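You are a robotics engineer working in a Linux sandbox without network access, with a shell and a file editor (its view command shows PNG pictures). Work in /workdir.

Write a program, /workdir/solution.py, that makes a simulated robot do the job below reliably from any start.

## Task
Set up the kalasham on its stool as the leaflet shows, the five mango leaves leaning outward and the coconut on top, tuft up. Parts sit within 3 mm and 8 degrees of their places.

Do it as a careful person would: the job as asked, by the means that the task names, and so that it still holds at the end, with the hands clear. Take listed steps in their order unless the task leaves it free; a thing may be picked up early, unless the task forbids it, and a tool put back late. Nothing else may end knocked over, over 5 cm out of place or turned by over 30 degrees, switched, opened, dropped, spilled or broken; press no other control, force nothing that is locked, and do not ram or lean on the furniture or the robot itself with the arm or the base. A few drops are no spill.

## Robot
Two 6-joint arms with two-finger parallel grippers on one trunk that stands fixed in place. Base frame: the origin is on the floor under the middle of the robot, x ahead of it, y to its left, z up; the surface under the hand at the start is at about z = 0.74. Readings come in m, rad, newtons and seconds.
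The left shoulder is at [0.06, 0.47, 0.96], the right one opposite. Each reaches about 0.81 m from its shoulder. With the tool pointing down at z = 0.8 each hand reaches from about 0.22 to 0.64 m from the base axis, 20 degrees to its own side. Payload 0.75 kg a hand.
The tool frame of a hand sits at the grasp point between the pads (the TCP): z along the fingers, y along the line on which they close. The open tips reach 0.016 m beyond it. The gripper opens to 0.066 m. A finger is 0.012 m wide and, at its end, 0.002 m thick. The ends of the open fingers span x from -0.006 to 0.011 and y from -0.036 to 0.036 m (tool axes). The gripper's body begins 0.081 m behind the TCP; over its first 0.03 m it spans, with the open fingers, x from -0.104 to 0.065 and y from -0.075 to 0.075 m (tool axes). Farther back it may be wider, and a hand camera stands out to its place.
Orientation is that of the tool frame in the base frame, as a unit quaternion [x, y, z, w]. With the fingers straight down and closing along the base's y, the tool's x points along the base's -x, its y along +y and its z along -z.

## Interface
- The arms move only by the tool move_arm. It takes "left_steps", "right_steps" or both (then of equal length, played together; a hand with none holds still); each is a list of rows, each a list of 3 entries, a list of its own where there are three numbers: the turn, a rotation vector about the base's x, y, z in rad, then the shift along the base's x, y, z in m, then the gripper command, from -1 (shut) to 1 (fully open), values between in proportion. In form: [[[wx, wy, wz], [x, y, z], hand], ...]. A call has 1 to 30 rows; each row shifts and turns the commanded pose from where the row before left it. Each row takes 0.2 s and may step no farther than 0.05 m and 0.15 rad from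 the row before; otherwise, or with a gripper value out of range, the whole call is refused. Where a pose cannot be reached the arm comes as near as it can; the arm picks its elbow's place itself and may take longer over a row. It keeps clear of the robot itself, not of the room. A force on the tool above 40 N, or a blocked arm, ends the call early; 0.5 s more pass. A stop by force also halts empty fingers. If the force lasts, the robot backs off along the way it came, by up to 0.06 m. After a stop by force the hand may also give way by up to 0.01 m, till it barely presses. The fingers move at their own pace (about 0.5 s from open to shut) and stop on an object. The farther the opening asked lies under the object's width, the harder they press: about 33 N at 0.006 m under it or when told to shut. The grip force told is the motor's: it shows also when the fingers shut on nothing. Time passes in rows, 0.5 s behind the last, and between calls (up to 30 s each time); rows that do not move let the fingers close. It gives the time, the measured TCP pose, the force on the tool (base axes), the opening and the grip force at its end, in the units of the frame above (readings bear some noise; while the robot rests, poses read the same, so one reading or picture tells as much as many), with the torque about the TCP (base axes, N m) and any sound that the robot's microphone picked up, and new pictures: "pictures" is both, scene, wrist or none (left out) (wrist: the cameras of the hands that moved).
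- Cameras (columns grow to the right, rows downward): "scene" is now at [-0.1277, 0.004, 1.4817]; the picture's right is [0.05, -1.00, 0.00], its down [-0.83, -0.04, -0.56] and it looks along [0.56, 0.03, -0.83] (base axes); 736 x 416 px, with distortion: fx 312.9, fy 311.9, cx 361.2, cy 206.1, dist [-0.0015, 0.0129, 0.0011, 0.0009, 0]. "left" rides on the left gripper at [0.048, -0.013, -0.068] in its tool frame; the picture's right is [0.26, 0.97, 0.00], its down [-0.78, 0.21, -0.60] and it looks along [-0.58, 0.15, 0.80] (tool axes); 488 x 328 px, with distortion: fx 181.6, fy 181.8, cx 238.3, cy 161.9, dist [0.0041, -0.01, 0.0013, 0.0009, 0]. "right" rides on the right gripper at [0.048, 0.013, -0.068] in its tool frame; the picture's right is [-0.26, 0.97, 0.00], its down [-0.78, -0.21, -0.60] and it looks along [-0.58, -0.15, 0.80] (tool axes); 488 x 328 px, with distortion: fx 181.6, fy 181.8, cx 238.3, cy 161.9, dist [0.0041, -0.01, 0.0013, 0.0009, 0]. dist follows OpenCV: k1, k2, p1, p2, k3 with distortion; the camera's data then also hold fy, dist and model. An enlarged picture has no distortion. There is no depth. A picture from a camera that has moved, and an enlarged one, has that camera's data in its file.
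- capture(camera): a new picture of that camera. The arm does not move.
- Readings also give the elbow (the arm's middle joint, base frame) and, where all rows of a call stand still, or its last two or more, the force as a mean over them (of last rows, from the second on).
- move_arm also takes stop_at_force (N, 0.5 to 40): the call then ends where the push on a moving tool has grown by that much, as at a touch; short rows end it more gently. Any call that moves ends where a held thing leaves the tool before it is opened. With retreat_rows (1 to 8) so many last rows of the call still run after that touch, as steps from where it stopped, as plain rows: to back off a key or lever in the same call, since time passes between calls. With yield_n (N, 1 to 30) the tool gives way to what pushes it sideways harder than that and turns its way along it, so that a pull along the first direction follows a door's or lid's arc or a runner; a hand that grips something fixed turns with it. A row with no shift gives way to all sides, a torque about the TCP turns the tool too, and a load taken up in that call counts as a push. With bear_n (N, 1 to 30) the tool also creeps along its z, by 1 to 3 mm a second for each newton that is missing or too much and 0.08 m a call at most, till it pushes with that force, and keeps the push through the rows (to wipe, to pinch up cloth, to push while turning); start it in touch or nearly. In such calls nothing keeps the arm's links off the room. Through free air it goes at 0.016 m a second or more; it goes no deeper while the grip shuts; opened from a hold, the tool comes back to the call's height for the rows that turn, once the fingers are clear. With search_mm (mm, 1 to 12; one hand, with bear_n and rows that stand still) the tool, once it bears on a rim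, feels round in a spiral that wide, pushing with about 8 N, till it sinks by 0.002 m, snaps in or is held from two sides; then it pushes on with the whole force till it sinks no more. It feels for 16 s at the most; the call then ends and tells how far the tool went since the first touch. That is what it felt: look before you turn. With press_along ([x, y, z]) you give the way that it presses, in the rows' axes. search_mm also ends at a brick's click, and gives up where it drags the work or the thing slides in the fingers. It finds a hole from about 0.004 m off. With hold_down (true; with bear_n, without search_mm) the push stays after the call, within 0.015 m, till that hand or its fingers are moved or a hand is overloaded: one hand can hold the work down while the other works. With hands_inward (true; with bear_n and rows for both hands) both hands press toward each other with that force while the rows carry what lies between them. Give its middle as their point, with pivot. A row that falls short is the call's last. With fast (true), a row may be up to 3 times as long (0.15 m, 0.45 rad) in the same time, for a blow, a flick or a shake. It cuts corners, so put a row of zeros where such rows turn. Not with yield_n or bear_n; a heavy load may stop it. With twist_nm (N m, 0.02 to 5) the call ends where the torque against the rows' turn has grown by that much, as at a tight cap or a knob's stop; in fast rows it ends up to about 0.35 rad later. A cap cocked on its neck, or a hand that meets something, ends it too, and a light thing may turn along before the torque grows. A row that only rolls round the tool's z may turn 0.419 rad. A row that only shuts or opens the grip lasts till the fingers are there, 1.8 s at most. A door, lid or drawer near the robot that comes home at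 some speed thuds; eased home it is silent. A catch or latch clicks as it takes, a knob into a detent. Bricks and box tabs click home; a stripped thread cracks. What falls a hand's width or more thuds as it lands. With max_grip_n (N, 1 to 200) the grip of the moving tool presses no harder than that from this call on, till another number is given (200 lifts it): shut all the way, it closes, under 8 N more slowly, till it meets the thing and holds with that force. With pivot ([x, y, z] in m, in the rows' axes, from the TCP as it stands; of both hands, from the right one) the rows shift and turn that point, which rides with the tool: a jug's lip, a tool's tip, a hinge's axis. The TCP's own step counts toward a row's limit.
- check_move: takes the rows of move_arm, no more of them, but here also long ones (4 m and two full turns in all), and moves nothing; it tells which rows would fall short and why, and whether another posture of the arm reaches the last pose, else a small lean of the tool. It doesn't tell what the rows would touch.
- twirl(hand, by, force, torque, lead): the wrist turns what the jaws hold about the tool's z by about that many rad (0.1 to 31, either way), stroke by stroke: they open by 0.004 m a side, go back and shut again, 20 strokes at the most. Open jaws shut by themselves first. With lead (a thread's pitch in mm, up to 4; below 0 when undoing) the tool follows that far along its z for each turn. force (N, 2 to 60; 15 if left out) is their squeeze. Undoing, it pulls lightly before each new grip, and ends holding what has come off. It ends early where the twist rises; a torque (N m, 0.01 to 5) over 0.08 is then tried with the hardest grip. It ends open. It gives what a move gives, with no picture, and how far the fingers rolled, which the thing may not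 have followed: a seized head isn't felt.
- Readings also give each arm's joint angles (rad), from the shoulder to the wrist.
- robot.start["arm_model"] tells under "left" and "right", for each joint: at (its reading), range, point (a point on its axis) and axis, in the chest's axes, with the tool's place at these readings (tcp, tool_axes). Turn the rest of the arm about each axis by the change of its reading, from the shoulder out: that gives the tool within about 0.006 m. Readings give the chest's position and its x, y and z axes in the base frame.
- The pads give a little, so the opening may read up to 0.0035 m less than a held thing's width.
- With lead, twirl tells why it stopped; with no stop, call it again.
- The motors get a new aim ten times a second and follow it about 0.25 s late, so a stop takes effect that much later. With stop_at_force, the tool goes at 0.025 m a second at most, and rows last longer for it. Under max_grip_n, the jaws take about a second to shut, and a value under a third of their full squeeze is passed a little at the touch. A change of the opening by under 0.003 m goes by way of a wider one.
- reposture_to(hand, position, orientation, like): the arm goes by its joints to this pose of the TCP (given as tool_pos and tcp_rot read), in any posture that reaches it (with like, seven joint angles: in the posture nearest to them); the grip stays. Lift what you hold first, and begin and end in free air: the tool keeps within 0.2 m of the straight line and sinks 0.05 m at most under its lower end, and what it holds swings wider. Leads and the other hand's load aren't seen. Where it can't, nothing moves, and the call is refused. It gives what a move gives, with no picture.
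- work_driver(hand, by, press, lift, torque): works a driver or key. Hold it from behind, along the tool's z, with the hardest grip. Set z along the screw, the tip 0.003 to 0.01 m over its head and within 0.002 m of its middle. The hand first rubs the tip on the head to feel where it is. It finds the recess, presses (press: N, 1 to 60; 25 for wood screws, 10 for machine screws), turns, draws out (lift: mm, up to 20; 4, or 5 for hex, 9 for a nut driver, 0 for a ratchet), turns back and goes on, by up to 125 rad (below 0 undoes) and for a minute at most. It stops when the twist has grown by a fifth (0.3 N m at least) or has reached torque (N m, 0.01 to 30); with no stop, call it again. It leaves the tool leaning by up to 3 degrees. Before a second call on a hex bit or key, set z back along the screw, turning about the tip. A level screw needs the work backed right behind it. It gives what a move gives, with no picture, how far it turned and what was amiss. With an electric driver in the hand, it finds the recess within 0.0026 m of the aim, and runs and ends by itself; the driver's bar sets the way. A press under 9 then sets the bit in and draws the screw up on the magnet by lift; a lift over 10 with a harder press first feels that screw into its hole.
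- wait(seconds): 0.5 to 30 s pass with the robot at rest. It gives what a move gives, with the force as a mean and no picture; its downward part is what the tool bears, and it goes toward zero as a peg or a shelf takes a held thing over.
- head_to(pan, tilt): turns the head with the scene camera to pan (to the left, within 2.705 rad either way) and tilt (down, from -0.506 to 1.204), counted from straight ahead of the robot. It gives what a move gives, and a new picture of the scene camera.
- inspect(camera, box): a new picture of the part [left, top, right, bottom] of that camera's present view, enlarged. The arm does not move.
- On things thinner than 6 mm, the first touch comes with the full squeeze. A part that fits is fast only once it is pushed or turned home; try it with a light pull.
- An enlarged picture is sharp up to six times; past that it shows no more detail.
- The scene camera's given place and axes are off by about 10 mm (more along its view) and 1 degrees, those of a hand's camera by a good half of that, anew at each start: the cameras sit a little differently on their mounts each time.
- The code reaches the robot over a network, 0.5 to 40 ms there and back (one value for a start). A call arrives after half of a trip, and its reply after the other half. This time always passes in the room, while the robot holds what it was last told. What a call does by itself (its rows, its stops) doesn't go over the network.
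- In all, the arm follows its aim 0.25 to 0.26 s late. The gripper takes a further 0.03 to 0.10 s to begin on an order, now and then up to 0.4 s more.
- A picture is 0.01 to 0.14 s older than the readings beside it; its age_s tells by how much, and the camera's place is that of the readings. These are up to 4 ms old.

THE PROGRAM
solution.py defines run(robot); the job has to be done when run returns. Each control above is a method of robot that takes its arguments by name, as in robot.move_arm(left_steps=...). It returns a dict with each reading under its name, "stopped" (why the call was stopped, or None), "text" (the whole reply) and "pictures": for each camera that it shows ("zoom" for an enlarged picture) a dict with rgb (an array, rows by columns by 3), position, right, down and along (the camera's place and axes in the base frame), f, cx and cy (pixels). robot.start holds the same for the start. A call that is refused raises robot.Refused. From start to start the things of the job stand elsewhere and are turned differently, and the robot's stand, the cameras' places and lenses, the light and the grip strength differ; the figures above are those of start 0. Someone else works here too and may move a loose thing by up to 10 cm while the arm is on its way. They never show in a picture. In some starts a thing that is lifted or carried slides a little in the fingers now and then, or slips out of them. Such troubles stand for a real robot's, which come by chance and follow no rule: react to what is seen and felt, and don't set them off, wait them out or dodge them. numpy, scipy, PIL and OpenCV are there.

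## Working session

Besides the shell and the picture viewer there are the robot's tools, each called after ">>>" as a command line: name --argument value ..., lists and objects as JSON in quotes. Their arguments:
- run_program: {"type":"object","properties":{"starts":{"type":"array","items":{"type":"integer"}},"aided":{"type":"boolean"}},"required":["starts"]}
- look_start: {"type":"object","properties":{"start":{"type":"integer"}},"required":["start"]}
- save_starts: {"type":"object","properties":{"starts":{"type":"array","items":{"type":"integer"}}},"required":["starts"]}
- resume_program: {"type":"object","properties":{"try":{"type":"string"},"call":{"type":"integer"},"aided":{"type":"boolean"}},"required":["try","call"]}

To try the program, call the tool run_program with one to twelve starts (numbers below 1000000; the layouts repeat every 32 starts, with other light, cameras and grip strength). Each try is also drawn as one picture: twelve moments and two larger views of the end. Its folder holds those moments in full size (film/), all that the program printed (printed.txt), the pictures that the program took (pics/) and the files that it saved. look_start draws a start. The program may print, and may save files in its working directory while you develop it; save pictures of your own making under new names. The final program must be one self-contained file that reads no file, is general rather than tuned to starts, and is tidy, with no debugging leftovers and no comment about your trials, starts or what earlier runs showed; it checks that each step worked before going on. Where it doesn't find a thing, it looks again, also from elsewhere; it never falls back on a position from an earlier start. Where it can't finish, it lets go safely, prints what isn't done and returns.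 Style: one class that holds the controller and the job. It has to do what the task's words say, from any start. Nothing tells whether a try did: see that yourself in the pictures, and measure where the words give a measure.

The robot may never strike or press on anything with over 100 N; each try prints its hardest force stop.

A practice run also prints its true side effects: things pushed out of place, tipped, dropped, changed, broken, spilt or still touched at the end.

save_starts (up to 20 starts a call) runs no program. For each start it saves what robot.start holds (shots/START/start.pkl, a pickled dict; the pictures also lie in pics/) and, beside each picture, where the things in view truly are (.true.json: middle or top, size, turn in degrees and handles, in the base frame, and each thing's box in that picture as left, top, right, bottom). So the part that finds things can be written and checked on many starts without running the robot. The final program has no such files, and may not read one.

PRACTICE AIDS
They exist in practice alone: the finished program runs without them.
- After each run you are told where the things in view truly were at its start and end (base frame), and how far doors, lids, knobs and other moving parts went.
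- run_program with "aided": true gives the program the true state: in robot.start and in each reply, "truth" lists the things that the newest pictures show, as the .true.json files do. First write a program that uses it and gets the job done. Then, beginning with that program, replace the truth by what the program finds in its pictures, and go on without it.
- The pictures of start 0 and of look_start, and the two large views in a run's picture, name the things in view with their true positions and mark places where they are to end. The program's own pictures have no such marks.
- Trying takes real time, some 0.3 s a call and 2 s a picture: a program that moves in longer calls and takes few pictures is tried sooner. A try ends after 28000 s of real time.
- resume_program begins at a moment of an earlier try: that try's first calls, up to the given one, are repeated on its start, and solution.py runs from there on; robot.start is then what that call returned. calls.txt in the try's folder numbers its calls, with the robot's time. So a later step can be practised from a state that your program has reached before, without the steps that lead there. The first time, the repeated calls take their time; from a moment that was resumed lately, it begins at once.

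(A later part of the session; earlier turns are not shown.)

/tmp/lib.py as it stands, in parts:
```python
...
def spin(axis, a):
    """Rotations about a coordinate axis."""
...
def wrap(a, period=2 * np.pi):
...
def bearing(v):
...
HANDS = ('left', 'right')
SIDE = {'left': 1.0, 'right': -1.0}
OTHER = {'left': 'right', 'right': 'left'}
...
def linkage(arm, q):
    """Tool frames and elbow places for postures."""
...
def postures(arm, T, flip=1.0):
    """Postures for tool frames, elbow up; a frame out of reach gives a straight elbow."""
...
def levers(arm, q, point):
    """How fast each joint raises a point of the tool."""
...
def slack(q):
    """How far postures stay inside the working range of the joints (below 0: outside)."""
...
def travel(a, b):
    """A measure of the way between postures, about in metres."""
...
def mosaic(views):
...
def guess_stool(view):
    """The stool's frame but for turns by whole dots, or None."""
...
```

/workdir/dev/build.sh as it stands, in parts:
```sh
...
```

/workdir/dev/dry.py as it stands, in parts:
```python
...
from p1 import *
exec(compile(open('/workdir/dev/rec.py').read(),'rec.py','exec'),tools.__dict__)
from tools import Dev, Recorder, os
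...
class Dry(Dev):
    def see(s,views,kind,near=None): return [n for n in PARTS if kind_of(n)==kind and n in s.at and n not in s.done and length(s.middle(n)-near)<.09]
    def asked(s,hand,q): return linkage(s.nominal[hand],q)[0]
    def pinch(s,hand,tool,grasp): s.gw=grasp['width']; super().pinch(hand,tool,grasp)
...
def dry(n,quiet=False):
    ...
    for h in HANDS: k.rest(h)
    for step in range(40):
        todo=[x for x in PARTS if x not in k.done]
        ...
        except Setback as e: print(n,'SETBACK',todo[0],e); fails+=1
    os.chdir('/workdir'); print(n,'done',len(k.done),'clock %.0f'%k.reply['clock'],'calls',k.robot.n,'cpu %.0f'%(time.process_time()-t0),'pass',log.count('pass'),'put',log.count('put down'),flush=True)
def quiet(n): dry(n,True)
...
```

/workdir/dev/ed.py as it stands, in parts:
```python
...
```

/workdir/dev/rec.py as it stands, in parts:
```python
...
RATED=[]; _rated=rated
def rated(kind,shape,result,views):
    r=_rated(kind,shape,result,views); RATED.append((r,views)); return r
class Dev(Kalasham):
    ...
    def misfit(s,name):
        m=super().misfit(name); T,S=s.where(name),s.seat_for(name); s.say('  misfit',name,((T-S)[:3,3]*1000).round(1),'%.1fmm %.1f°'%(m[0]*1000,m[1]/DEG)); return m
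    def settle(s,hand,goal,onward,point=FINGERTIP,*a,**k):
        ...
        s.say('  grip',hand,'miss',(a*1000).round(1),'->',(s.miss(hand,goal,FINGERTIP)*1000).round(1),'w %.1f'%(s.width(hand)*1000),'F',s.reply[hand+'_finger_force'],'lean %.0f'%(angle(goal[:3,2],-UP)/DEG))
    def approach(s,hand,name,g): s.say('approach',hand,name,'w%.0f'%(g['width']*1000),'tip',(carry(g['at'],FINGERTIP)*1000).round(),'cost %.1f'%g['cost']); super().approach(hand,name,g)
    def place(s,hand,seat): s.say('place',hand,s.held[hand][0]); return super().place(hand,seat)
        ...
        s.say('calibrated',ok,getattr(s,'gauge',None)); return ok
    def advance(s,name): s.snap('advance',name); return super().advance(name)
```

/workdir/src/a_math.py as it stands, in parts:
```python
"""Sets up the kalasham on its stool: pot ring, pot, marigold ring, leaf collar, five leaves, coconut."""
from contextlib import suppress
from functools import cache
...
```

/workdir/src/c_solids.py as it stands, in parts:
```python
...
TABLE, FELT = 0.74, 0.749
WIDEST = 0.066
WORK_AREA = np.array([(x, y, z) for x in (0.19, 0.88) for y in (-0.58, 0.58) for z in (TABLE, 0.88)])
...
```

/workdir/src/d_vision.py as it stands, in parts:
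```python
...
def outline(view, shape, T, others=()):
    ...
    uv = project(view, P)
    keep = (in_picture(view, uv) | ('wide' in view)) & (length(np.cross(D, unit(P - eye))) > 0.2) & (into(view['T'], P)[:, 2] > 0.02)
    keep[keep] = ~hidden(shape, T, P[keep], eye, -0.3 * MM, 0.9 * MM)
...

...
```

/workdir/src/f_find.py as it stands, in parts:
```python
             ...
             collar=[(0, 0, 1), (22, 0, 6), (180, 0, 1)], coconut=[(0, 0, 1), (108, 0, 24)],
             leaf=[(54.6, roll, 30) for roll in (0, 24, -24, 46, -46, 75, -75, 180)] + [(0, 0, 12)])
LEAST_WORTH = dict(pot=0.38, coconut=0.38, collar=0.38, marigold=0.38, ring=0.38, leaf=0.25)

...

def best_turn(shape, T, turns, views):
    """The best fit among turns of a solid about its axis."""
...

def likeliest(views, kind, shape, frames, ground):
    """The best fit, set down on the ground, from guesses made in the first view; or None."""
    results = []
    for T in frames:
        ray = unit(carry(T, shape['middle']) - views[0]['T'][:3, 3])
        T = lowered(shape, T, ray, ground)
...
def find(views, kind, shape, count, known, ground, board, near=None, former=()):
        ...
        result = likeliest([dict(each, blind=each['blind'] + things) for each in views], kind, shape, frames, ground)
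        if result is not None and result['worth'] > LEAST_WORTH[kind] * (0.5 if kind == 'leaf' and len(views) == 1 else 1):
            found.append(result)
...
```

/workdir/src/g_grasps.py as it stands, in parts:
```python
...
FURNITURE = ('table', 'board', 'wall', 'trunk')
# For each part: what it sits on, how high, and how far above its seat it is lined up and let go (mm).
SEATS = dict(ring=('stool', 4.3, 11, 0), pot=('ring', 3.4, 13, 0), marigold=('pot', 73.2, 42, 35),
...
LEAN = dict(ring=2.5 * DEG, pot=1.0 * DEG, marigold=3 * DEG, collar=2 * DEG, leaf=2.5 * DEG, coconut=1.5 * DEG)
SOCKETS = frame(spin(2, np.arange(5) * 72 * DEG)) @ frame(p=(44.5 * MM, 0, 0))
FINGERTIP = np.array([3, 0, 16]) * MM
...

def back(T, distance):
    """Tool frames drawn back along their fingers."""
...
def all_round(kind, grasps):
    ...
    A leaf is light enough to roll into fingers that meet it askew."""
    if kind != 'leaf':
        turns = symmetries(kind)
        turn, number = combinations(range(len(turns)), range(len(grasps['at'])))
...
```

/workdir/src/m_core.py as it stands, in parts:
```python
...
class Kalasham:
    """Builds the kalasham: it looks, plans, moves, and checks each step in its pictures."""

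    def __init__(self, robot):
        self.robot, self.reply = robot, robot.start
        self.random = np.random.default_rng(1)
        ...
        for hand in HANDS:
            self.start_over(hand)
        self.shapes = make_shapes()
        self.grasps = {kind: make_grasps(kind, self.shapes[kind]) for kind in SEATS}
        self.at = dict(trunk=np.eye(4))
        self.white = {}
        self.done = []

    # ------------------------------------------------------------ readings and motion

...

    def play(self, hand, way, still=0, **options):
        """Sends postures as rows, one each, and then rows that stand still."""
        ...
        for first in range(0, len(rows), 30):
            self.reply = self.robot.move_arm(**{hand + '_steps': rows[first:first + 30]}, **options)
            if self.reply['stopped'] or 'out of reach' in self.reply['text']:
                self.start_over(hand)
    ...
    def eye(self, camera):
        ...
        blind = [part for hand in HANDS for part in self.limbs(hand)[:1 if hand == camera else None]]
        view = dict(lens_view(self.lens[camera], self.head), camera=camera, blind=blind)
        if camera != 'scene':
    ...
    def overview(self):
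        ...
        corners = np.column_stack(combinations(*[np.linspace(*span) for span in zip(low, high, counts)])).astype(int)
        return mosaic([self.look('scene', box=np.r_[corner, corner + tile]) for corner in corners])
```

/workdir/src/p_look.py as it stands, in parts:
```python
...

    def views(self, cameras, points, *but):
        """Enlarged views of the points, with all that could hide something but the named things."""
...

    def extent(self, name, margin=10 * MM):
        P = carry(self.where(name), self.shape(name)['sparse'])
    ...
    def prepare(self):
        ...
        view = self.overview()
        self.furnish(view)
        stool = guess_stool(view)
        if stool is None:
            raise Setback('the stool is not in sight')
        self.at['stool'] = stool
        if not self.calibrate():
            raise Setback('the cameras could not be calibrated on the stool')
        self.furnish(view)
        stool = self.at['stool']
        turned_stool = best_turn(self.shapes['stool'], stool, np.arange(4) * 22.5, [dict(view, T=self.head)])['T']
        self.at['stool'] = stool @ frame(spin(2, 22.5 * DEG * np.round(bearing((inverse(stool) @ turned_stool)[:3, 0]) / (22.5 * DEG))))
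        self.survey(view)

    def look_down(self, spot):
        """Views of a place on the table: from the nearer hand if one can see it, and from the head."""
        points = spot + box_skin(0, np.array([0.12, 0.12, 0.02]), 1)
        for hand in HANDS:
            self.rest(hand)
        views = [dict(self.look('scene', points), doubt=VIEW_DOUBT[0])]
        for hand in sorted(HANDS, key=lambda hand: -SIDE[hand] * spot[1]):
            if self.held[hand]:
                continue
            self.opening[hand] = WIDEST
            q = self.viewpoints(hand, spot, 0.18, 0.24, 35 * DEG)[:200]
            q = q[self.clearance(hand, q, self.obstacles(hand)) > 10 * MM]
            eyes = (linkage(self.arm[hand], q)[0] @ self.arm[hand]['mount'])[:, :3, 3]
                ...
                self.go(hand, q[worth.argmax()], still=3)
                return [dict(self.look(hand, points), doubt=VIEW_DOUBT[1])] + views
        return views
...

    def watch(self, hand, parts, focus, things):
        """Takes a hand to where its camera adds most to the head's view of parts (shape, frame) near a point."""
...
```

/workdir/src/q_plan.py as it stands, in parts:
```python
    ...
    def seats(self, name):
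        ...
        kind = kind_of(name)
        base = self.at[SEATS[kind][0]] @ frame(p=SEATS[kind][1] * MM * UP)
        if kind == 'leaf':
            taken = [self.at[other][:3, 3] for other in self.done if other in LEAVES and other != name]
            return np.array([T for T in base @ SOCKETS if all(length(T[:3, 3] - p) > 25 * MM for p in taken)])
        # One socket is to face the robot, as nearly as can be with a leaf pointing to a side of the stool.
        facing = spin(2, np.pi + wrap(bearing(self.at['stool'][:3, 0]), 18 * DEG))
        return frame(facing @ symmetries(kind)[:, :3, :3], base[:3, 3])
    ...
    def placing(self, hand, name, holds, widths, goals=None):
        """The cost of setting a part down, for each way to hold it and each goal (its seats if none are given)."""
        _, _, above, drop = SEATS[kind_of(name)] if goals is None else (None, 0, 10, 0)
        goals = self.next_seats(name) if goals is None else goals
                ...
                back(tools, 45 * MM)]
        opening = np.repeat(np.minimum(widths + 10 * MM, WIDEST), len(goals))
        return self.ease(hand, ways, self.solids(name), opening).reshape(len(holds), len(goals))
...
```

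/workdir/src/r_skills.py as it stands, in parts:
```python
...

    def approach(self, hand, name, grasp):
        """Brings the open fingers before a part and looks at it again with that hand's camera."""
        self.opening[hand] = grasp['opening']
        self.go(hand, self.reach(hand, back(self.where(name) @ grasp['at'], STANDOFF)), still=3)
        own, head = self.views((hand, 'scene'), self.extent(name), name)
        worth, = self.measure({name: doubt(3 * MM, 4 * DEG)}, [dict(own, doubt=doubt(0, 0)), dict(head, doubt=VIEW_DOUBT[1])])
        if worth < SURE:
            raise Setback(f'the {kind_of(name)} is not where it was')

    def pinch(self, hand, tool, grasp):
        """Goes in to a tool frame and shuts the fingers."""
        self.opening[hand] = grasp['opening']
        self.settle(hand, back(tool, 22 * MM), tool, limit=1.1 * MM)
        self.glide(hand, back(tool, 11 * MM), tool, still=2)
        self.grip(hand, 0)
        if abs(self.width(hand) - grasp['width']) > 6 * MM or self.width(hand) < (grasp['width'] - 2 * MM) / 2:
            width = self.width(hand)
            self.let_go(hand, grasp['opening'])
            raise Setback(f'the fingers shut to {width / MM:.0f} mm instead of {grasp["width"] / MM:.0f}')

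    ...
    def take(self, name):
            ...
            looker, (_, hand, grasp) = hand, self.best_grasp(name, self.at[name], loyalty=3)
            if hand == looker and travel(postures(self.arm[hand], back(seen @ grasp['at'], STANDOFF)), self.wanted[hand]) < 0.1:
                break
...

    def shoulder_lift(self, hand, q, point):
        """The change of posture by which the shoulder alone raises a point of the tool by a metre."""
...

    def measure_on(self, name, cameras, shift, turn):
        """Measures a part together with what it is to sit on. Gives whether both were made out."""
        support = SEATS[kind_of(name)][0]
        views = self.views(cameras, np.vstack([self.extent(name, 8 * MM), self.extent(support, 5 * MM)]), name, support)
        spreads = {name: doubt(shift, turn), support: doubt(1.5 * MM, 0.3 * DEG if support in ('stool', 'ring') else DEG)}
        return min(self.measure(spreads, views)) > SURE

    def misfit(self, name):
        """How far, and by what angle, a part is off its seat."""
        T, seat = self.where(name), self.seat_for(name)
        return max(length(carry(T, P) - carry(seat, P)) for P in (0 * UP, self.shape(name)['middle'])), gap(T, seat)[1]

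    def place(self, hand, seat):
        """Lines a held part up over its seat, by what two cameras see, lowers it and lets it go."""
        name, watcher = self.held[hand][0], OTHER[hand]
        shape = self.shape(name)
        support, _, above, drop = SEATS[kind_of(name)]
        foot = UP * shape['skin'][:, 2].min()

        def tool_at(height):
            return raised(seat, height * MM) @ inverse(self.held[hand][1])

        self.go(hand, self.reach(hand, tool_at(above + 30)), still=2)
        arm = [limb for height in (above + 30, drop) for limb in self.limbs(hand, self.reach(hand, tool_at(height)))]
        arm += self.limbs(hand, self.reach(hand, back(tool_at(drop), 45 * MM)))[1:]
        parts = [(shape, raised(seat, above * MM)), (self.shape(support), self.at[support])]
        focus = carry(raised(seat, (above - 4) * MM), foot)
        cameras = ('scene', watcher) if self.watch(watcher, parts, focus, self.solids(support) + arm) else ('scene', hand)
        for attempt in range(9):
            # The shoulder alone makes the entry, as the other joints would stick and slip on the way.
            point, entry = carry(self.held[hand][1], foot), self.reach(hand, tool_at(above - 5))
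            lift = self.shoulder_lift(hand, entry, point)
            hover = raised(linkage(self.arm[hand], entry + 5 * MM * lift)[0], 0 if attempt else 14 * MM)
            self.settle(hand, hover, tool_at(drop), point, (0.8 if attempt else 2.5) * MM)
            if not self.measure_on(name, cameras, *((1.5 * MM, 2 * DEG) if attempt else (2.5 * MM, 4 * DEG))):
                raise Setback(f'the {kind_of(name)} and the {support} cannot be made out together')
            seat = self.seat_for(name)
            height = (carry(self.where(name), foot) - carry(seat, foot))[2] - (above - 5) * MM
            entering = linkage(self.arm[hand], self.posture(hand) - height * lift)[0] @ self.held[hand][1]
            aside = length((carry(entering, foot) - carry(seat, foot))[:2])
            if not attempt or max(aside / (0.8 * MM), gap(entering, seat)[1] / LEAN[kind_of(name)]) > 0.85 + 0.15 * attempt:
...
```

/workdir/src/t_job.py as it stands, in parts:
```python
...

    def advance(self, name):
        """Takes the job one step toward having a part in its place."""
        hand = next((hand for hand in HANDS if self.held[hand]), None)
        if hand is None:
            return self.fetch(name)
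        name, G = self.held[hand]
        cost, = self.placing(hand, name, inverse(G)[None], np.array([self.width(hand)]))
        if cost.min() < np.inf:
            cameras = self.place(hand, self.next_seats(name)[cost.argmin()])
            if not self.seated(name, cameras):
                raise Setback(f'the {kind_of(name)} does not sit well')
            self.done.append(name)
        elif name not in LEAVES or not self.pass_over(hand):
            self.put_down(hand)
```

```bash
cd /workdir; export OMP_NUM_THREADS=1 OPENBLAS_NUM_THREADS=1; cat > /tmp/e.py <<'E'
import sys; sys.path.insert(0,'/workdir/dev')
from ed import *
# seats
between('g_grasps.py','# For each part: what it sits on','SOCKETS =','''# For each part: what it sits on and how high; the heights over its seat at which it is lined up, has to be
# centred and is let go; how far over its seat it may stick and still slide in; how far it may lean as it goes in.
Seat = namedtuple('Seat', 'support height hover entry drop stuck lean')
SEATS = {kind: Seat(support, *np.array(sizes) * MM, lean * DEG) for kind, support, *sizes, lean in (
    ('ring', 'stool', 4.2, 11, 5, 0, 4.2, 2.0), ('pot', 'ring', 3.2, 13, 1, 0, 2.5, 1.0),
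    ('marigold', 'pot', 72.8, 42, 35, 35, 0, 3.0), ('collar', 'pot', 83.4, 20, 2, 0, 2.5, 2.0),
    ('leaf', 'collar', 18.0, 20, 11, 0, 2.2, 2.5), ('coconut', 'collar', 13.0, 14, 1, 0, 2.5, 1.5))}
''')
sub('a_math.py','from contextlib','from collections import namedtuple\nfrom contextlib')
sub('q_plan.py',"base = self.at[SEATS[kind][0]] @ frame(p=SEATS[kind][1] * MM * UP)","base = self.at[SEATS[kind].support] @ frame(p=SEATS[kind].height * UP)")
between('q_plan.py',"        _, _, above, drop = SEATS","        opening = np.repeat",'''        seat = SEATS[kind_of(name)]
        hover, drop = (seat.hover, seat.drop) if goals is None else (10 * MM, 0)
        goals = self.next_seats(name) if goals is None else goals
        tools = raised(goals @ holds[:, None], drop).reshape(-1, 4, 4)
        ways = [tools, raised(tools, hover - drop), raised(tools, hover - drop + 30 * MM), back(tools, 20 * MM),
                back(tools, 45 * MM)]
''')
between('r_skills.py','    def measure_on(',None,'''    def measure_on(self, name, cameras, shift, turn):
        """Measures a part together with what it is to sit on. Gives whether both were made out."""
        support = SEATS[kind_of(name)].support
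        views = self.views(cameras, np.vstack([self.extent(name, 8 * MM), self.extent(support, 5 * MM)]), name, support)
        spreads = {name: doubt(shift, turn), support: doubt(1.5 * MM, 0.3 * DEG if support in ('stool', 'ring') else DEG)}
        return min(self.measure(spreads, views)) > SURE

    def misfit(self, name):
        """How far a part is beside its seat, how far above it, and by what angle it is off."""
        T, seat = self.where(name), self.seat_for(name)
        return length((T - seat)[:2, 3]), (T - seat)[2, 3], gap(T, seat)[1]

    def line_up(self, hand, seat, cameras, extra):
        """Brings a held part over its seat and measures it there. Gives the posture that lowers it in, and its miss.

        The shoulder alone does the lowering, as the other joints would stick and slip on the way."""
        name, G = self.held[hand]
        way, foot = SEATS[kind_of(name)], UP * self.shape(name)['skin'][:, 2].min()
        point, tool = carry(G, foot), raised(seat, way.entry) @ inverse(G)
        q = self.reach(hand, tool)
        lift = np.eye(6)[1] / levers(self.arm[hand], q, point)[1]
        hover = raised(linkage(self.arm[hand], q + (way.hover - way.entry) * lift)[0], extra)
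        self.settle(hand, hover, raised(hover, -10 * MM), point, 0.7 * MM + extra / 8)
        if not self.measure_on(name, cameras, 1.5 * MM + extra / 14, (2 + extra / (7 * MM)) * DEG):
            raise Setback(f'the {kind_of(name)} and the {way.support} cannot be made out together')
        seat = self.seat_for(name)
        height = (carry(self.where(name), foot) - carry(seat, foot))[2]
        entering = linkage(self.arm[hand], self.posture(hand) - (height - way.entry) * lift)[0] @ self.held[hand][1]
        aside = length((carry(entering, foot) - carry(seat, foot))[:2])
        down = self.wanted[hand] - (height - way.drop + (0 if way.drop else 1.5 * MM)) * lift
        return down, max(aside / (0.8 * MM), gap(entering, seat)[1] / way.lean)

    def place(self, hand, seat):
        """Lines a held part up over its seat, by what two cameras see, lowers it and lets it go."""
        (name, G), watcher = self.held[hand], OTHER[hand]
        shape, way = self.shape(name), SEATS[kind_of(name)]
        high, low = (raised(seat, height) @ inverse(G) for height in (way.hover + 30 * MM, way.drop))
        self.go(hand, self.reach(hand, high), still=2)
        arm = [limb for tool in (high, low) for limb in self.limbs(hand, self.reach(hand, tool))]
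        arm += self.limbs(hand, self.reach(hand, back(low, 45 * MM)))[1:]
        parts = [(shape, raised(seat, way.hover)), (self.shape(way.support), self.at[way.support])]
        focus = carry(raised(seat, way.hover - 4 * MM), UP * shape['skin'][:, 2].min())
        cameras = ('scene', watcher if self.watch(watcher, parts, focus, self.solids(way.support) + arm) else hand)
        self.line_up(hand, seat, cameras, 14 * MM)
        for attempt in range(10):
            down, miss = self.line_up(hand, self.seat_for(name), cameras, 0)
            if miss > 1 + 0.15 * attempt:
                continue
            hover = self.wanted[hand]
            self.move(hand, [down], 0.1, still=2)
            if way.drop or self.has_gone_in(name, cameras):
                self.let_go(hand, self.width(hand) + 10 * MM)
                return cameras
            self.move(hand, [hover + 0.2 * (hover - down)], 0.15, still=1)
        raise Setback(f'the {kind_of(name)} does not go into its place')

    def has_gone_in(self, name, cameras):
        """Whether a part that is still held is seen to be down in its seat."""
        if not self.measure_on(name, cameras, 2 * MM, 3 * DEG):
            return False
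        aside, above, _ = self.misfit(name)
        return aside < (2.5 if name in LEAVES else 1.6) * MM and above < SEATS[kind_of(name)].stuck

    def sits_well(self, name):
        aside, above, turn = self.misfit(name)
        return aside < 2.5 * MM and abs(above) < 2.2 * MM and turn < (7 if name in LEAVES else 4) * DEG

    def seated(self, name, cameras):
        """Measures a part that has been let go on its support. Gives whether it sits well."""
        self.at[name] = self.seat_for(name)
        return self.measure_on(name, cameras, 3 * MM, 5 * DEG) and self.sits_well(name)
''')
sub('r_skills.py',open('/workdir/src/r_skills.py').read().split('    def shoulder_lift(')[1].split('    def measure_on(')[0].join(['    def shoulder_lift(','']),'')
between('r_skills.py','    def approach(','    def pinch(','''    def approach(self, hand, name, grasp):
        """Brings the open fingers before a part, where that hand's camera sees it well, and measures it again."""
        T, middle = self.where(name), self.middle(name)
        before_it = back(T @ grasp['at'], STANDOFF)
        tools = [turned(back(before_it, far), turn, middle)
                 for far, turn in zip(self.random.uniform(0, 0.03, 60), self.random.normal(0, 20 * DEG, (60, 3)))]
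        q, straight = postures(self.arm[hand], np.array(tools)), self.reach(hand, before_it)
        things = self.obstacles(hand)
        q = q[(slack(q) > 0.05) & (self.clearance(hand, q, things, WIDEST) > 6 * MM)]
        self.opening[hand] = WIDEST if len(q) else grasp['opening']
        others = [thing for thing in things if length((thing[1] - T).ravel()) > 1e-9]
        focus = carry(T @ grasp['at'], FINGERTIP)
        self.go(hand, self.best_view(hand, q[:16], [(self.shape(name), T)], focus, others, straight) if len(q) else straight, 3)
        own, head = self.views((hand, 'scene'), self.extent(name), name)
        worth, = self.measure({name: doubt(3 * MM, 4 * DEG)}, [dict(own, doubt=doubt(0, 0)), dict(head, doubt=VIEW_DOUBT[1])])
        if worth < SURE:
            raise Setback(f'the {kind_of(name)} is not where it was')

''')
sub('r_skills.py',"""        self.opening[hand] = grasp['opening']
        self.settle(hand, back(tool, 22 * MM)""","""        self.opening[hand] = grasp['opening']
        self.go(hand, self.reach(hand, back(tool, 45 * MM)), still=2)
        self.settle(hand, back(tool, 22 * MM)""")
sub('r_skills.py',"self.wanted[hand]) < 0.1:","self.wanted[hand]) < 0.25:")
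between('p_look.py','    def watch(',None,'''    def best_view(self, hand, q, parts, focus, things, near):
        """Of some postures, one near a given one in which a hand's camera and the head's tell best where parts
        (shape, frame) are about a point."""
        def insight(view, blind, zoom):
            gains = []
            for shape, T in parts:
                others = before(view, shape, T, blind + [part for part in parts if part[1] is not T])
                P, _, normal, _ = outline(dict(view, blind=[]), shape, T, others)
                J = normal_motion(view, P, normal, focus)[:, :3] * np.exp(-length(P - focus) / 0.05)[:, None] * zoom * MM
                gains.append(J.T @ J * facing(view, shape, T) ** 2)
            return np.array(gains)

        def blur(gains):
            return np.sqrt(np.trace(np.linalg.inv(gains + 0.1 * np.eye(3)), axis1=1, axis2=2).sum())

        head, own, costs = self.eye('scene'), self.eye(hand), []
        for posture in q:
            limbs = self.limbs(hand, posture, self.opening[hand])
            mine = insight(dict(own, T=limbs[0][1] @ self.arm[hand]['mount']), things + limbs[:1], 2.7)
            costs.append(blur(mine + insight(head, things + limbs, 4.8)) + 0.3 * blur(mine) + 0.15 * travel(posture, near))
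        return q[np.argmin(costs)]

    def watch(self, hand, parts, focus, things):
        """Takes a hand to where its camera adds most to the head's view of parts (shape, frame) about a point."""
        self.opening[hand] = WIDEST
        q = self.viewpoints(hand, focus, 0.16, 0.26, 8 * DEG, 3000)[:300]
        q = q[self.clearance(hand, q, things + parts) > 12 * MM]
        if not len(q):
            return False
        eyes = (linkage(self.arm[hand], q)[0] @ self.arm[hand]['mount'])[:, :3, 3]
        lines = np.linspace(focus + 0.25 * (eyes - focus), eyes, 12)
        promise = (np.sin(angle(eyes - focus, self.head[:3, 3] - focus)) + 20 * room(lines, things).min(0)
                   - 0.3 * travel(q, self.wanted[hand]) + self.random.uniform(0, 0.3, len(q)))
        self.go(hand, self.best_view(hand, q[np.argsort(-promise)[:12]], parts, focus, things, self.wanted[hand]), still=3)
        return True
''')
sub('d_vision.py',"(in_picture(view, uv) | ('wide' in view))","in_picture(view, uv)")
between('f_find.py','def rated(','def best_turn(','''def facing(view, shape, T):
    """How well a solid's colour shows in a view: 1, or less for a leaf that is seen edge on."""
    if 'spine' not in shape:
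        return 1.0
    toward = unit(into(T, view['T'][:3, 3]) - shape['spine'])
    return np.clip(np.abs((toward * np.cross(EY, shape['along'])).sum(1)).mean() / 0.3 - 0.3, 0.05, 1)


def rated(kind, shape, result, views):
    """A fit with its "worth": how well the edges and the colour in the views agree with it."""
    T = result['T']
    weights = [count * facing(view, shape, T) for view, (_, count) in zip(views, result['per_view'])]
    colours = [fill(view, kind, shape, T) if kind in COLOURS else 1 for view in views]
    colour = np.average(colours + [0.7], weights=weights + [5])
    return dict(result, worth=result['match'] * np.sqrt(colour) * min(result['count'] / 40, 1))


''')
sub('f_find.py',"leaf=0.25)","leaf=0.42)")
sub('f_find.py',"(0.5 if kind == 'leaf' and len(views) == 1 else 1)","(0.3 if kind == 'leaf' and len(views) == 1 else 1)")
sub('f_find.py','''def likeliest(views, kind, shape, frames, ground):
    """The best fit, set down on the ground, from guesses made in the first view; or None."""
    results = []
    for T in frames:
''','''def likeliest(views, kind, shape, frames, surfaces):
    """The best fit, set down on the surfaces, from guesses made in the first view; or None."""
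    results = []
    for T in frames:
        # A leaf stands upright only in a slot of the rack.
        ground = surfaces[:2] if kind == 'leaf' and T[2, 2] > 0.97 else surfaces
''')
sub('f_find.py',"""        if kind != 'leaf':
            frames += distinct(""","""        if kind == 'leaf':
            frames += [T for T in board @ SLOTS if shade(view, kind, carry(T, shape['blade'])) > 0.7
                       and shade(dict(view, leaf=like), kind, carry(T, shape['blade'])) > 0.5]
        else:
            frames += distinct(""".replace("shade(view, kind, carry(T, shape['blade'])) > 0.7\n                       and ",""))
sub('f_find.py',"LEAST_WORTH =","SLOTS = frame(p=[(0.02, -0.16 - 0.05 * slot, 0.002) for slot in range(5)])\nLEAST_WORTH =")
sub('f_find.py',"for roll in (0, 24, -24, 46, -46, 75, -75, 180)] + [(0, 0, 12)])","for roll in (0, 24, -24, 46, -46, 75, -75, 180)])")
sub('m_core.py',"""                self.start_over(hand)
                raise Setback""","""                self.start_over(hand)
                if self.width(hand) < EMPTY:
                    self.held[hand] = None
                raise Setback""")
sub('c_solids.py',"WIDEST = 0.066","EMPTY, WIDEST = 0.0004, 0.066")
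R='/workdir/dev/rec.py'
sub(R,"'%.1fmm %.1f°'%(m[0]*1000,m[1]/DEG)","'%.1f°'%(m[2]/DEG)")
E
python3 /tmp/e.py; dev/build.sh t1;  rm -f /tmp/dry/log.txt; python3 dev/dry.py 0; tail -3 /tmp/dry/log.txt; cat > /tmp/a.py <<'E'
import sys; sys.path.insert(0,'/workdir/dev')
from snap import *
for f in snaps('015_start32','01[89]*see')+snaps('015_start32','020*see'):
    k,a=restore(f); t=time.time(); k.see([k.unpacked(v) for v in a[0]],*a[1:]); print(time.time()-t)
E
python3 /tmp/a.py
```

```text
0 SETBACK ring the ring does not go into its place
0 SETBACK ring the ring does not go into its place
0 SETBACK ring the ring does not go into its place
0 SETBACK ring the ring does not go into its place
0 done 0 clock 211 calls 317 cpu 7 pass 0 put 0
 316  210s   fit ring 1.00 1.00/25 1.00/25 moved 0.0mm 0.0° err[  47 -182   22] tilt 1/0
 316  210s   fit stool 1.00 1.00/25 1.00/25 moved 0.0mm 0.0° err[-55  16   0] tilt 0/0
 316  210s   misfit ring [-1.3 -1.3 -1.5] 0.6°
  see leaf right ['leaf1 0.80 err[-1 -1 -2] tilt 1/2']
2.849130868911743
  see leaf right ['leaf1 0.78 err[-1 -1 -2] tilt 1/2', 'leaf2 0.84 err[-4  0  1] tilt 66/66']
6.579890012741089
  see leaf right ['leaf1 0.79 err[-1 -1 -2] tilt 1/2', 'leaf2 0.83 err[-3  0  0] tilt 67/66']
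5.9671196937561035
```

```bash
cd /workdir; export OMP_NUM_THREADS=1 OPENBLAS_NUM_THREADS=1; cat > /tmp/e.py <<'E'
import sys; sys.path.insert(0,'/workdir/dev')
from ed import *
between('p_look.py','    def views(self','    def extent(','''    def veiled(self, views, *but):
        """The views with all that could hide something in them but the named things."""
        things = self.solids(*FURNITURE, *but) + self.loads(*but)
        return [dict(view, blind=view['blind'] + things) for view in views]

    def views(self, cameras, points, *but):
        return self.veiled([self.look(camera, points) for camera in cameras], *but)

''')
sub('m_core.py',"camera=camera, blind=blind)","camera=camera, blind=blind,\n                    doubt=VIEW_DOUBT[camera != 'scene'])")
sub('p_look.py',"[dict(self.look('scene', points), doubt=VIEW_DOUBT[0])]","[self.look('scene', points)]")
sub('p_look.py',"[dict(self.look(hand, points), doubt=VIEW_DOUBT[1])]","[self.look(hand, points)]")
sub('m_core.py',"    return mosaic([self.look('scene', box=np.r_[corner, corner + tile]) for corner in corners])","    return dict(mosaic([self.look('scene', box=np.r_[corner, corner + tile]) for corner in corners]), doubt=doubt(0, 0))")
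sub('p_look.py','''        self.furnish(view)
        stool = self.at['stool']
        turned_stool = best_turn(self.shapes['stool'], stool, np.arange(4) * 22.5, [dict(view, T=self.head)])['T']
        self.at['stool'] = stool @ frame(spin(2, 22.5 * DEG * np.round(bearing((inverse(stool) @ turned_stool)[:3, 0]) / (22.5 * DEG))))
        self.survey(view)
''','''        self.furnish(view)
        self.at['stool'] = self.squared(self.at['stool'], view)
        self.survey(view)

    def squared(self, stool, view):
        """The stool's frame turned by whole dots, so that it suits the stool's sides."""
        best = best_turn(self.shapes['stool'], stool, np.arange(4) * 22.5, [dict(view, T=self.head)])['T']
        turn = bearing((inverse(stool) @ best)[:3, 0])
        return stool @ frame(spin(2, turn - wrap(turn, 22.5 * DEG)))

    def follow_stool(self):
        """Measures the stool again, looks for it if it has been moved, and takes what stands on it along."""
        old, level = self.at['stool'], doubt([2.5 * MM, 2.5 * MM, 0], [0, 0, 1.5 * DEG])
        if self.measure({'stool': level}, self.views(['scene'], self.extent('stool', 15 * MM), 'stool'))[0] < SURE:
            view = self.overview()
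            stool = guess_stool(view)
            if stool is None:
                raise Setback('the stool is not in sight')
            stool = self.squared(stool, view)
            turn = wrap(bearing(stool[:3, 0]) - bearing(old[:3, 0]), 90 * DEG)
            self.at['stool'] = frame(spin(2, turn) @ old[:3, :3], np.r_[stool[:2, 3], old[2, 3]])
            for name in self.done:
                self.at[name] = self.at['stool'] @ inverse(old) @ self.at[name]
            self.measure({'stool': level}, self.views(['scene'], self.extent('stool', 15 * MM), 'stool'))
''')
sub('r_skills.py',"turn < (7 if name in LEAVES else 4) * DEG","turn < dict(leaf=7, collar=6).get(kind_of(name), 4) * DEG")
between('t_job.py','    def advance(',None,'''    def advance(self, name):
        """Takes the job one step toward having a part in its place."""
        hand = next((hand for hand in HANDS if self.held[hand]), None)
        above = [other for other in self.done if stage(other) > stage(name) and other != 'marigold']
        if hand is None:
            return self.take(above[-1]) if above else self.fetch(name)
        held, G = self.held[hand]
        if stage(held) != stage(name):
            return self.put_down(hand)
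        cost, = self.placing(hand, held, inverse(G)[None], np.array([self.width(hand)]))
        if cost.min() < np.inf:
            cameras = self.place(hand, self.next_seats(held)[cost.argmin()])
            self.done.append(held)
            if not self.seated(held, cameras):
                raise Setback(f'the {kind_of(held)} does not sit well')
        elif held not in LEAVES or not self.pass_over(hand):
            self.put_down(hand)

    def review(self):
        """Measures the stool and all that stands on it; what doesn't sit well counts as not done."""
        free = [hand for hand in HANDS if not self.held[hand]]
        for hand in free:
            self.rest(hand)
        self.follow_stool()
        names = sorted(self.done, key=stage)
        if not names:
            return
        hand = max(free, key=lambda hand: SIDE[hand] * self.at['stool'][1, 3] + self.random.uniform(0, 0.1))
        top = [name for name in names if stage(name) >= stage(names[-1]) - 1]
        seen = self.watch(hand, [(self.shape(name), self.at[name]) for name in top], self.at[names[-1]][:3, 3],
                          self.solids(*top) + self.limbs(OTHER[hand]) + self.loads())
        points = np.vstack([self.extent(name) for name in names])
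        views = [self.look(camera, points) for camera in ['scene'] + [hand] * seen]
        for name in names:
            veiled = self.veiled(views, name)
            if sum(len(outline(view, self.shape(name), self.at[name])[0]) for view in veiled) < 45:
                continue
            if self.measure({name: doubt(2 * MM, 3 * DEG)}, veiled, 5)[0] < SURE:
                self.done.remove(name)
                del self.at[name]
            elif SEATS[kind_of(name)].support not in self.at or not self.sits_well(name):
                self.done.remove(name)
        self.rest(hand)

    def recover(self):
        """After a setback: finds out what the hands still hold and what still stands."""
        for hand in HANDS:
            if self.width(hand) < EMPTY:
                self.held[hand] = None
        if all(self.held.values()):
            giver = min(HANDS, key=self.width)
            self.let_go(giver, self.width(giver) + 12 * MM)
        for hand in HANDS:
            if self.held[hand]:
                self.rest(OTHER[hand])
                self.rest(hand)
                self.play(hand, [], still=3)
                self.check_load(hand)
        self.review()

    def work(self):
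        """Goes on till all sits well, or till it has been set back too often."""
        setbacks, shaken, reviewed = 0, False, set()
        for _ in range(150):
            try:
                todo = [name for name in PARTS if name not in self.done]
                if not self.ready:
                    self.prepare()
                elif shaken:
                    self.recover()
                    shaken, reviewed = False, set(self.done)
                elif todo in ([], ['coconut']) and reviewed != set(self.done):
                    self.review()
                    reviewed = set(self.done)
                elif todo:
                    self.advance(todo[0])
                else:
                    break
            except Setback as setback:
                self.report(f'Setback: {setback}.')
                setbacks, shaken = setbacks + 1, self.ready
                if setbacks > self.patience:
                    break

    def finish(self):
        """Puts down what the hands still hold, takes them clear and tells how far the job has got."""
        for hand in HANDS:
            for _ in range(3):
                with suppress(Setback):
                    if self.held[hand]:
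                        self.put_down(hand)
                    self.rest(hand)
                    break
        missing = [name for name in PARTS if name not in self.done]
        self.report('Not in place: ' + ', '.join(missing) + '.' if missing else 'The kalasham is set up.')

    def report(self, text):
        print(text)
''')
sub('m_core.py',"        self.done = []\n","        self.done = []\n        self.ready = False\n")
sub('m_core.py','''in its pictures."""
''','''in its pictures."""

    patience = 30
''')
sub('p_look.py',"        self.survey(view)\n\n    def squared","        self.survey(view)\n        self.ready = True\n\n    def squared")
sub('g_grasps.py',"def back(",'''def stage(name):
    """The step of the leaflet that a part belongs to."""
    return list(SEATS).index(kind_of(name))


def back(''')
sub('m_core.py',"""            self.reply = self.robot.move_arm(**{hand + '_steps': rows[first:first + 30]}, **options)
""","""            try:
                self.reply = self.robot.move_arm(**{hand + '_steps': rows[first:first + 30]})
            except self.robot.Refused as refusal:
                self.start_over(hand)
                raise Setback(f'a move of the {hand} arm was refused') from refusal
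""")
sub('m_core.py',"def play(self, hand, way, still=0, **options)","def play(self, hand, way, still=0)")
R='/workdir/dev/rec.py'
sub(R,"    def advance(s,name)","    def report(s,t): s.say('SETBACK' if 'Setback' in t else 'END',t)\n    def review(s): s.snap('review'); s.say('review'); super().review(); s.say('reviewed',s.done)\n    def advance(s,name)")
D='/workdir/dev/dry.py'
sub(D,"    def asked(","    def has_gone_in(s,name,cameras): return True\n    def asked(")
between(D,"    for step in range(40)","    os.chdir('/workdir')","    k.ready=True; k.patience=4; k.report=lambda t:print(n,t); k.work(); k.finish()\n")
E
python3 /tmp/e.py; cat > src/z_run.py <<'E'


def run(robot):
    job = Kalasham(robot)
    job.work()
    job.finish()
E
cat > dev/t1.py <<'E'
def run(robot):
    k=Dev(Recorder(robot)); t0=time.process_time(); k.patience=5
    k.work(); k.finish(); k.say('cpu',time.process_time()-t0); print(len(k.done),'done')
E
dev/build.sh t1;  rm -f /tmp/dry/log.txt; python3 dev/dry.py 0; tail -3 /tmp/dry/log.txt
```

```text
0 Setback: no grasp of the leaf stays possible.
0 Setback: no grasp of the leaf stays possible.
0 Setback: no grasp of the leaf stays possible.
0 Setback: no grasp of the leaf stays possible.
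0 Setback: no grasp of the leaf stays possible.
0 Not in place: leaf3, coconut.
0 done 8 clock 489 calls 325 cpu 34 pass 0 put 0
 321  480s   fit leaf3 1.00 1.00/25 1.00/25 moved 0.0mm 0.0° err[ 0 16  2] tilt 66/66
 321  480s approach right leaf3 w2 tip [42.  0. 74.] cost 2.0
 324  486s   fit leaf3 1.00 1.00/25 1.00/25 moved 0.0mm 0.0° err[ 0 16  2] tilt 66/66
```

```bash
cd /workdir; export OMP_NUM_THREADS=1 OPENBLAS_NUM_THREADS=1; cat > /tmp/e.py <<'E'
import sys; sys.path.insert(0,'/workdir/dev')
from ed import *
sub('r_skills.py',"q = q[(slack(q) > 0.05) & (self","q = q[(slack(q) > 0.05) & (travel(q, straight) < 0.17) & (self")
E
python3 /tmp/e.py; dev/build.sh t1;  rm -f /tmp/dry/log.txt; python3 dev/dry.py 0; grep -E "approach" /tmp/dry/log.txt | tail -8
```

```text
0 The kalasham is set up.
0 done 10 clock 476 calls 316 cpu 27 pass 0 put 0
  90  120s approach right collar w14 tip [ 13. -41.  25.] cost 0.5
 119  161s approach right leaf5 w2 tip [ 9.  6. 39.] cost 0.1
 148  204s approach right leaf1 w34 tip [23.  0. 47.] cost 1.0
 177  243s approach right leaf2 w2 tip [ 9. -6. 39.] cost 0.1
 205  284s approach right leaf4 w2 tip [29. -5. 62.] cost 2.2
 236  340s approach right leaf3 w2 tip [42.  0. 74.] cost 2.0
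 249  365s approach left leaf3 w2 tip [20. -4. 53.] cost 1.1
 284  419s approach left coconut w28 tip [  7.   2. 112.] cost 0.0
```

>>> run_program --starts '[32,34,37,39,41,44]' --aided true

```text
start 32: the program ran to its end; ended at 410 s after 201 calls; force stops 6, the hardest at 40 N; side effects: kalasham leaf is still touched; picture: runs/016_start32/film.png
truly, at the start (base frame, m): kalasham stool middle [0.497, -0.019, 0.764], turned -34.0 degrees; brass pot ring middle [0.333, 0.012, 0.759], turned 84.0 degrees; kalasham pot middle [0.525, 0.152, 0.798], turned 9.0 degrees; marigold ring middle [0.447, 0.361, 0.757], turned 4.0 degrees; brass leaf collar middle [0.376, -0.211, 0.765], turned -7.0 degrees; enamel mango leaf middle [0.553, -0.17, 0.797], turned 0.0 degrees; enamel mango leaf middle [0.428, -0.329, 0.751], turned 30.0 degrees; enamel mango leaf middle [0.583, -0.234, 0.751], turned -39.0 degrees; enamel mango leaf middle [0.611, -0.469, 0.741], turned -56.0 degrees; enamel mango leaf middle [0.577, -0.376, 0.746], turned -20.0 degrees; turmeric coconut middle [0.687, 0.288, 0.808], turned -59.0 degrees; red felt board middle [0.5, -0.01, 0.753], turned -90.0 degrees
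truly, at the end (base frame, m): kalasham stool middle [0.456, -0.049, 0.764], turned -39.0 degrees; brass pot ring middle [0.456, -0.05, 0.783], turned 7.0 degrees; kalasham pot middle [0.456, -0.05, 0.835], turned 22.0 degrees; marigold ring middle [0.455, -0.051, 0.859], turned 30.0 degrees; brass leaf collar middle [0.457, -0.051, 0.885], turned -58.0 degrees; enamel mango leaf middle [0.489, -0.21, 0.808], turned -5.0 degrees; enamel mango leaf middle [0.363, -0.353, 0.751], turned 26.0 degrees; enamel mango leaf middle [0.524, -0.27, 0.751], turned -44.0 degrees; enamel mango leaf middle [0.601, -0.48, 0.741], turned -41.0 degrees; enamel mango leaf middle [0.515, -0.41, 0.747], turned -10.0 degrees; turmeric coconut middle [0.687, 0.288, 0.808], turned -59.0 degrees; red felt board middle [0.46, -0.04, 0.753], turned -95.0 degrees; kalasham leaflet middle [0.811, -0.059, 0.873], turned -97.0 degrees
4 done

start 34: the program ran to its end; ended at 1218 s after 607 calls; force stops 0; side effects: none; picture: runs/016_start34/film.png
truly, at the start (base frame, m): kalasham stool middle [0.552, -0.035, 0.764], turned 117.0 degrees; brass pot ring middle [0.449, 0.162, 0.76], turned -173.0 degrees; kalasham pot middle [0.368, 0.052, 0.798], turned -86.0 degrees; marigold ring middle [0.409, 0.325, 0.757], turned -31.0 degrees; brass leaf collar middle [0.429, -0.227, 0.765], turned 94.0 degrees; enamel mango leaf middle [0.328, -0.093, 0.741], turned -90.0 degrees; enamel mango leaf middle [0.612, -0.29, 0.751], turned 155.0 degrees; enamel mango leaf middle [0.6, -0.459, 0.741], turned -60.0 degrees; enamel mango leaf middle [0.583, -0.25, 0.751], turned -40.0 degrees; enamel mango leaf middle [0.507, -0.371, 0.747], turned 60.0 degrees; turmeric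 coconut middle [0.6, 0.153, 0.817], turned -49.0 degrees; red felt board middle [0.499, -0.002, 0.753], turned -89.0 degrees
truly, at the end (base frame, m): kalasham stool middle [0.551, -0.034, 0.764], turned 117.0 degrees; brass pot ring middle [0.551, -0.035, 0.783], turned -141.0 degrees; kalasham pot middle [0.551, -0.037, 0.835], turned -7.0 degrees; marigold ring middle [0.552, -0.037, 0.859], turned 65.0 degrees; brass leaf collar middle [0.551, -0.037, 0.885], turned 11.0 degrees; enamel mango leaf middle [0.535, 0.04, 0.932], turned 101.0 degrees; enamel mango leaf middle [0.62, 0.002, 0.932], turned 29.0 degrees; enamel mango leaf middle [0.609, -0.091, 0.932], turned -43.0 degrees; enamel mango leaf middle [0.583, -0.25, 0.751], turned -40.0 degrees; enamel mango leaf middle [0.433, -0.019, 0.751], turned -30.0 degrees; turmeric coconut middle [0.6, 0.153, 0.817], turned -49.0 degrees
7 done

start 37: the program ran to its end; ended at 531 s after 254 calls; force stops 0; side effects: kalasham collar is still touched; picture: runs/016_start37/film.png
truly, at the start (base frame, m): kalasham stool middle [0.484, -0.027, 0.764], turned -91.0 degrees; brass pot ring middle [0.298, 0.051, 0.76], turned 1.0 degrees; kalasham pot middle [0.534, 0.166, 0.798], turned -75.0 degrees; marigold ring middle [0.313, 0.262, 0.757], turned -90.0 degrees; brass leaf collar middle [0.349, -0.222, 0.765], turned -5.0 degrees; enamel mango leaf middle [0.503, -0.179, 0.767], turned 127.0 degrees; enamel mango leaf middle [0.326, -0.035, 0.747], turned -9.0 degrees; enamel mango leaf middle [0.529, -0.244, 0.751], turned -52.0 degrees; enamel mango leaf middle [0.566, -0.37, 0.751], turned -97.0 degrees; enamel mango leaf middle [0.391, -0.335, 0.75], turned -180.0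 degrees; turmeric coconut middle [0.45, 0.318, 0.817], turned -154.0 degrees; red felt board middle [0.454, -0.027, 0.753], turned -91.0 degrees
truly, at the end (base frame, m): kalasham stool middle [0.483, -0.028, 0.764], turned -91.0 degrees; brass pot ring middle [0.483, -0.028, 0.783], turned -29.0 degrees; kalasham pot middle [0.483, -0.028, 0.835], turned -39.0 degrees; marigold ring middle [0.483, -0.031, 0.859], turned 119.0 degrees; brass leaf collar middle [0.386, -0.439, 1.093], turned 107.0 degrees; enamel mango leaf middle [0.503, -0.179, 0.767], turned 127.0 degrees; enamel mango leaf middle [0.326, -0.035, 0.747], turned -9.0 degrees; enamel mango leaf middle [0.529, -0.244, 0.751], turned -52.0 degrees; enamel mango leaf middle [0.566, -0.37, 0.751], turned -97.0 degrees; enamel mango leaf middle [0.391, -0.335, 0.75], turned -180.0 degrees; turmeric coconut middle [0.45, 0.318, 0.817], turned -154.0 degrees
2 done

start 39: the program ran to its end; ended at 1381 s after 625 calls; force stops 0; side effects: none; picture: runs/016_start39/film.png
truly, at the start (base frame, m): kalasham stool middle [0.471, 0.012, 0.764], turned 88.0 degrees; brass pot ring middle [0.389, 0.204, 0.76], turned -50.0 degrees; kalasham pot middle [0.522, 0.176, 0.798], turned -90.0 degrees; marigold ring middle [0.371, 0.363, 0.757], turned 142.0 degrees; brass leaf collar middle [0.369, -0.175, 0.765], turned -90.0 degrees; enamel mango leaf middle [0.41, -0.286, 0.751], turned -72.0 degrees; enamel mango leaf middle [0.335, -0.048, 0.751], turned -80.0 degrees; enamel mango leaf middle [0.453, -0.411, 0.754], turned 70.0 degrees; enamel mango leaf middle [0.541, -0.445, 0.742], turned -28.0 degrees; enamel mango leaf middle [0.548, -0.115, 0.751], turned 168.0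 degrees; turmeric coconut middle [0.592, 0.385, 0.817], turned -22.0 degrees; red felt board middle [0.453, 0.001, 0.753], turned -90.0 degrees
truly, at the end (base frame, m): kalasham stool middle [0.471, 0.012, 0.764], turned 88.0 degrees; brass pot ring middle [0.47, 0.012, 0.783], turned 32.0 degrees; kalasham pot middle [0.469, 0.013, 0.835], turned -107.0 degrees; marigold ring middle [0.468, 0.014, 0.859], turned -152.0 degrees; brass leaf collar middle [0.468, 0.014, 0.885], turned 166.0 degrees; enamel mango leaf middle [0.446, -0.062, 0.932], turned -104.0 degrees; enamel mango leaf middle [0.528, 0.065, 0.932], turned 40.0 degrees; enamel mango leaf middle [0.537, -0.027, 0.932], turned -32.0 degrees; enamel mango leaf middle [0.441, 0.088, 0.932], turned 112.0 degrees; enamel mango leaf middle [0.389, 0.011, 0.932], turned -176.0 degrees; turmeric coconut middle [0.592, 0.385, 0.817], turned -22.0 degrees
3 done

start 41: the program ran to its end; ended at 409 s after 198 calls; force stops 0; side effects: none; picture: runs/016_start41/film.png
truly, at the start (base frame, m): kalasham stool middle [0.53, -0.06, 0.764], turned -91.0 degrees; brass pot ring middle [0.347, -0.008, 0.76], turned 119.0 degrees; kalasham pot middle [0.544, 0.089, 0.798], turned -163.0 degrees; marigold ring middle [0.43, 0.294, 0.757], turned -111.0 degrees; brass leaf collar middle [0.341, -0.218, 0.765], turned -161.0 degrees; enamel mango leaf middle [0.545, -0.229, 0.751], turned 144.0 degrees; enamel mango leaf middle [0.546, -0.407, 0.748], turned 137.0 degrees; enamel mango leaf middle [0.535, -0.495, 0.741], turned -148.0 degrees; enamel mango leaf middle [0.44, -0.374, 0.751], turned 160.0 degrees; enamel mango leaf middle [0.624, -0.365, 0.751], turned -125.0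 degrees; turmeric coconut middle [0.653, 0.23, 0.817], turned -12.0 degrees; red felt board middle [0.5, -0.06, 0.753], turned -91.0 degrees
truly, at the end (base frame, m): kalasham stool middle [0.53, -0.061, 0.764], turned -91.0 degrees; brass pot ring middle [0.529, -0.061, 0.783], turned 90.0 degrees; kalasham pot middle [0.528, -0.061, 0.835], turned -165.0 degrees; marigold ring middle [0.53, -0.065, 0.859], turned -66.0 degrees; brass leaf collar middle [0.341, -0.218, 0.765], turned -161.0 degrees; enamel mango leaf middle [0.545, -0.229, 0.751], turned 144.0 degrees; enamel mango leaf middle [0.546, -0.407, 0.748], turned 137.0 degrees; enamel mango leaf middle [0.535, -0.495, 0.741], turned -148.0 degrees; enamel mango leaf middle [0.44, -0.374, 0.751], turned 160.0 degrees; enamel mango leaf middle [0.624, -0.365, 0.751], turned -125.0 degrees; turmeric coconut middle [0.653, 0.23, 0.817], turned -12.0 degrees
2 done

start 44: the program ran to its end; ended at 703 s after 338 calls; force stops 0; side effects: none; picture: runs/016_start44/film.png
truly, at the start (base frame, m): kalasham stool middle [0.497, 0.004, 0.764], turned 85.0 degrees; brass pot ring middle [0.275, -0.063, 0.757], turned 71.0 degrees; kalasham pot middle [0.52, 0.165, 0.798], turned -90.0 degrees; marigold ring middle [0.365, 0.357, 0.757], turned -62.0 degrees; brass leaf collar middle [0.332, -0.213, 0.765], turned -62.0 degrees; enamel mango leaf middle [0.601, -0.325, 0.747], turned 108.0 degrees; enamel mango leaf middle [0.389, -0.369, 0.751], turned 149.0 degrees; enamel mango leaf middle [0.597, -0.418, 0.741], turned -2.0 degrees; enamel mango leaf middle [0.52, -0.203, 0.761], turned -173.0 degrees; enamel mango leaf middle [0.468, -0.412, 0.747], turned -7.0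 degrees; turmeric coconut middle [0.545, 0.375, 0.817], turned -111.0 degrees; red felt board middle [0.45, -0.01, 0.753], turned -90.0 degrees; kalasham leaflet middle [0.754, -0.044, 0.873], turned -90.0 degrees
truly, at the end (base frame, m): kalasham stool middle [0.496, 0.003, 0.764], turned 85.0 degrees; brass pot ring middle [0.496, 0.004, 0.783], turned -38.0 degrees; kalasham pot middle [0.495, 0.004, 0.835], turned -79.0 degrees; marigold ring middle [0.494, 0.004, 0.859], turned 10.0 degrees; brass leaf collar middle [0.494, 0.003, 0.885], turned -131.0 degrees; enamel mango leaf middle [0.601, -0.325, 0.747], turned 108.0 degrees; enamel mango leaf middle [0.387, -0.374, 0.751], turned 139.0 degrees; enamel mango leaf middle [0.597, -0.418, 0.741], turned -2.0 degrees; enamel mango leaf middle [0.521, -0.203, 0.761], turned -173.0 degrees; enamel mango leaf middle [0.473, -0.424, 0.747], turned -6.0 degrees; turmeric coconut middle [0.545, 0.375, 0.817], turned -111.0 degrees
4 done
```

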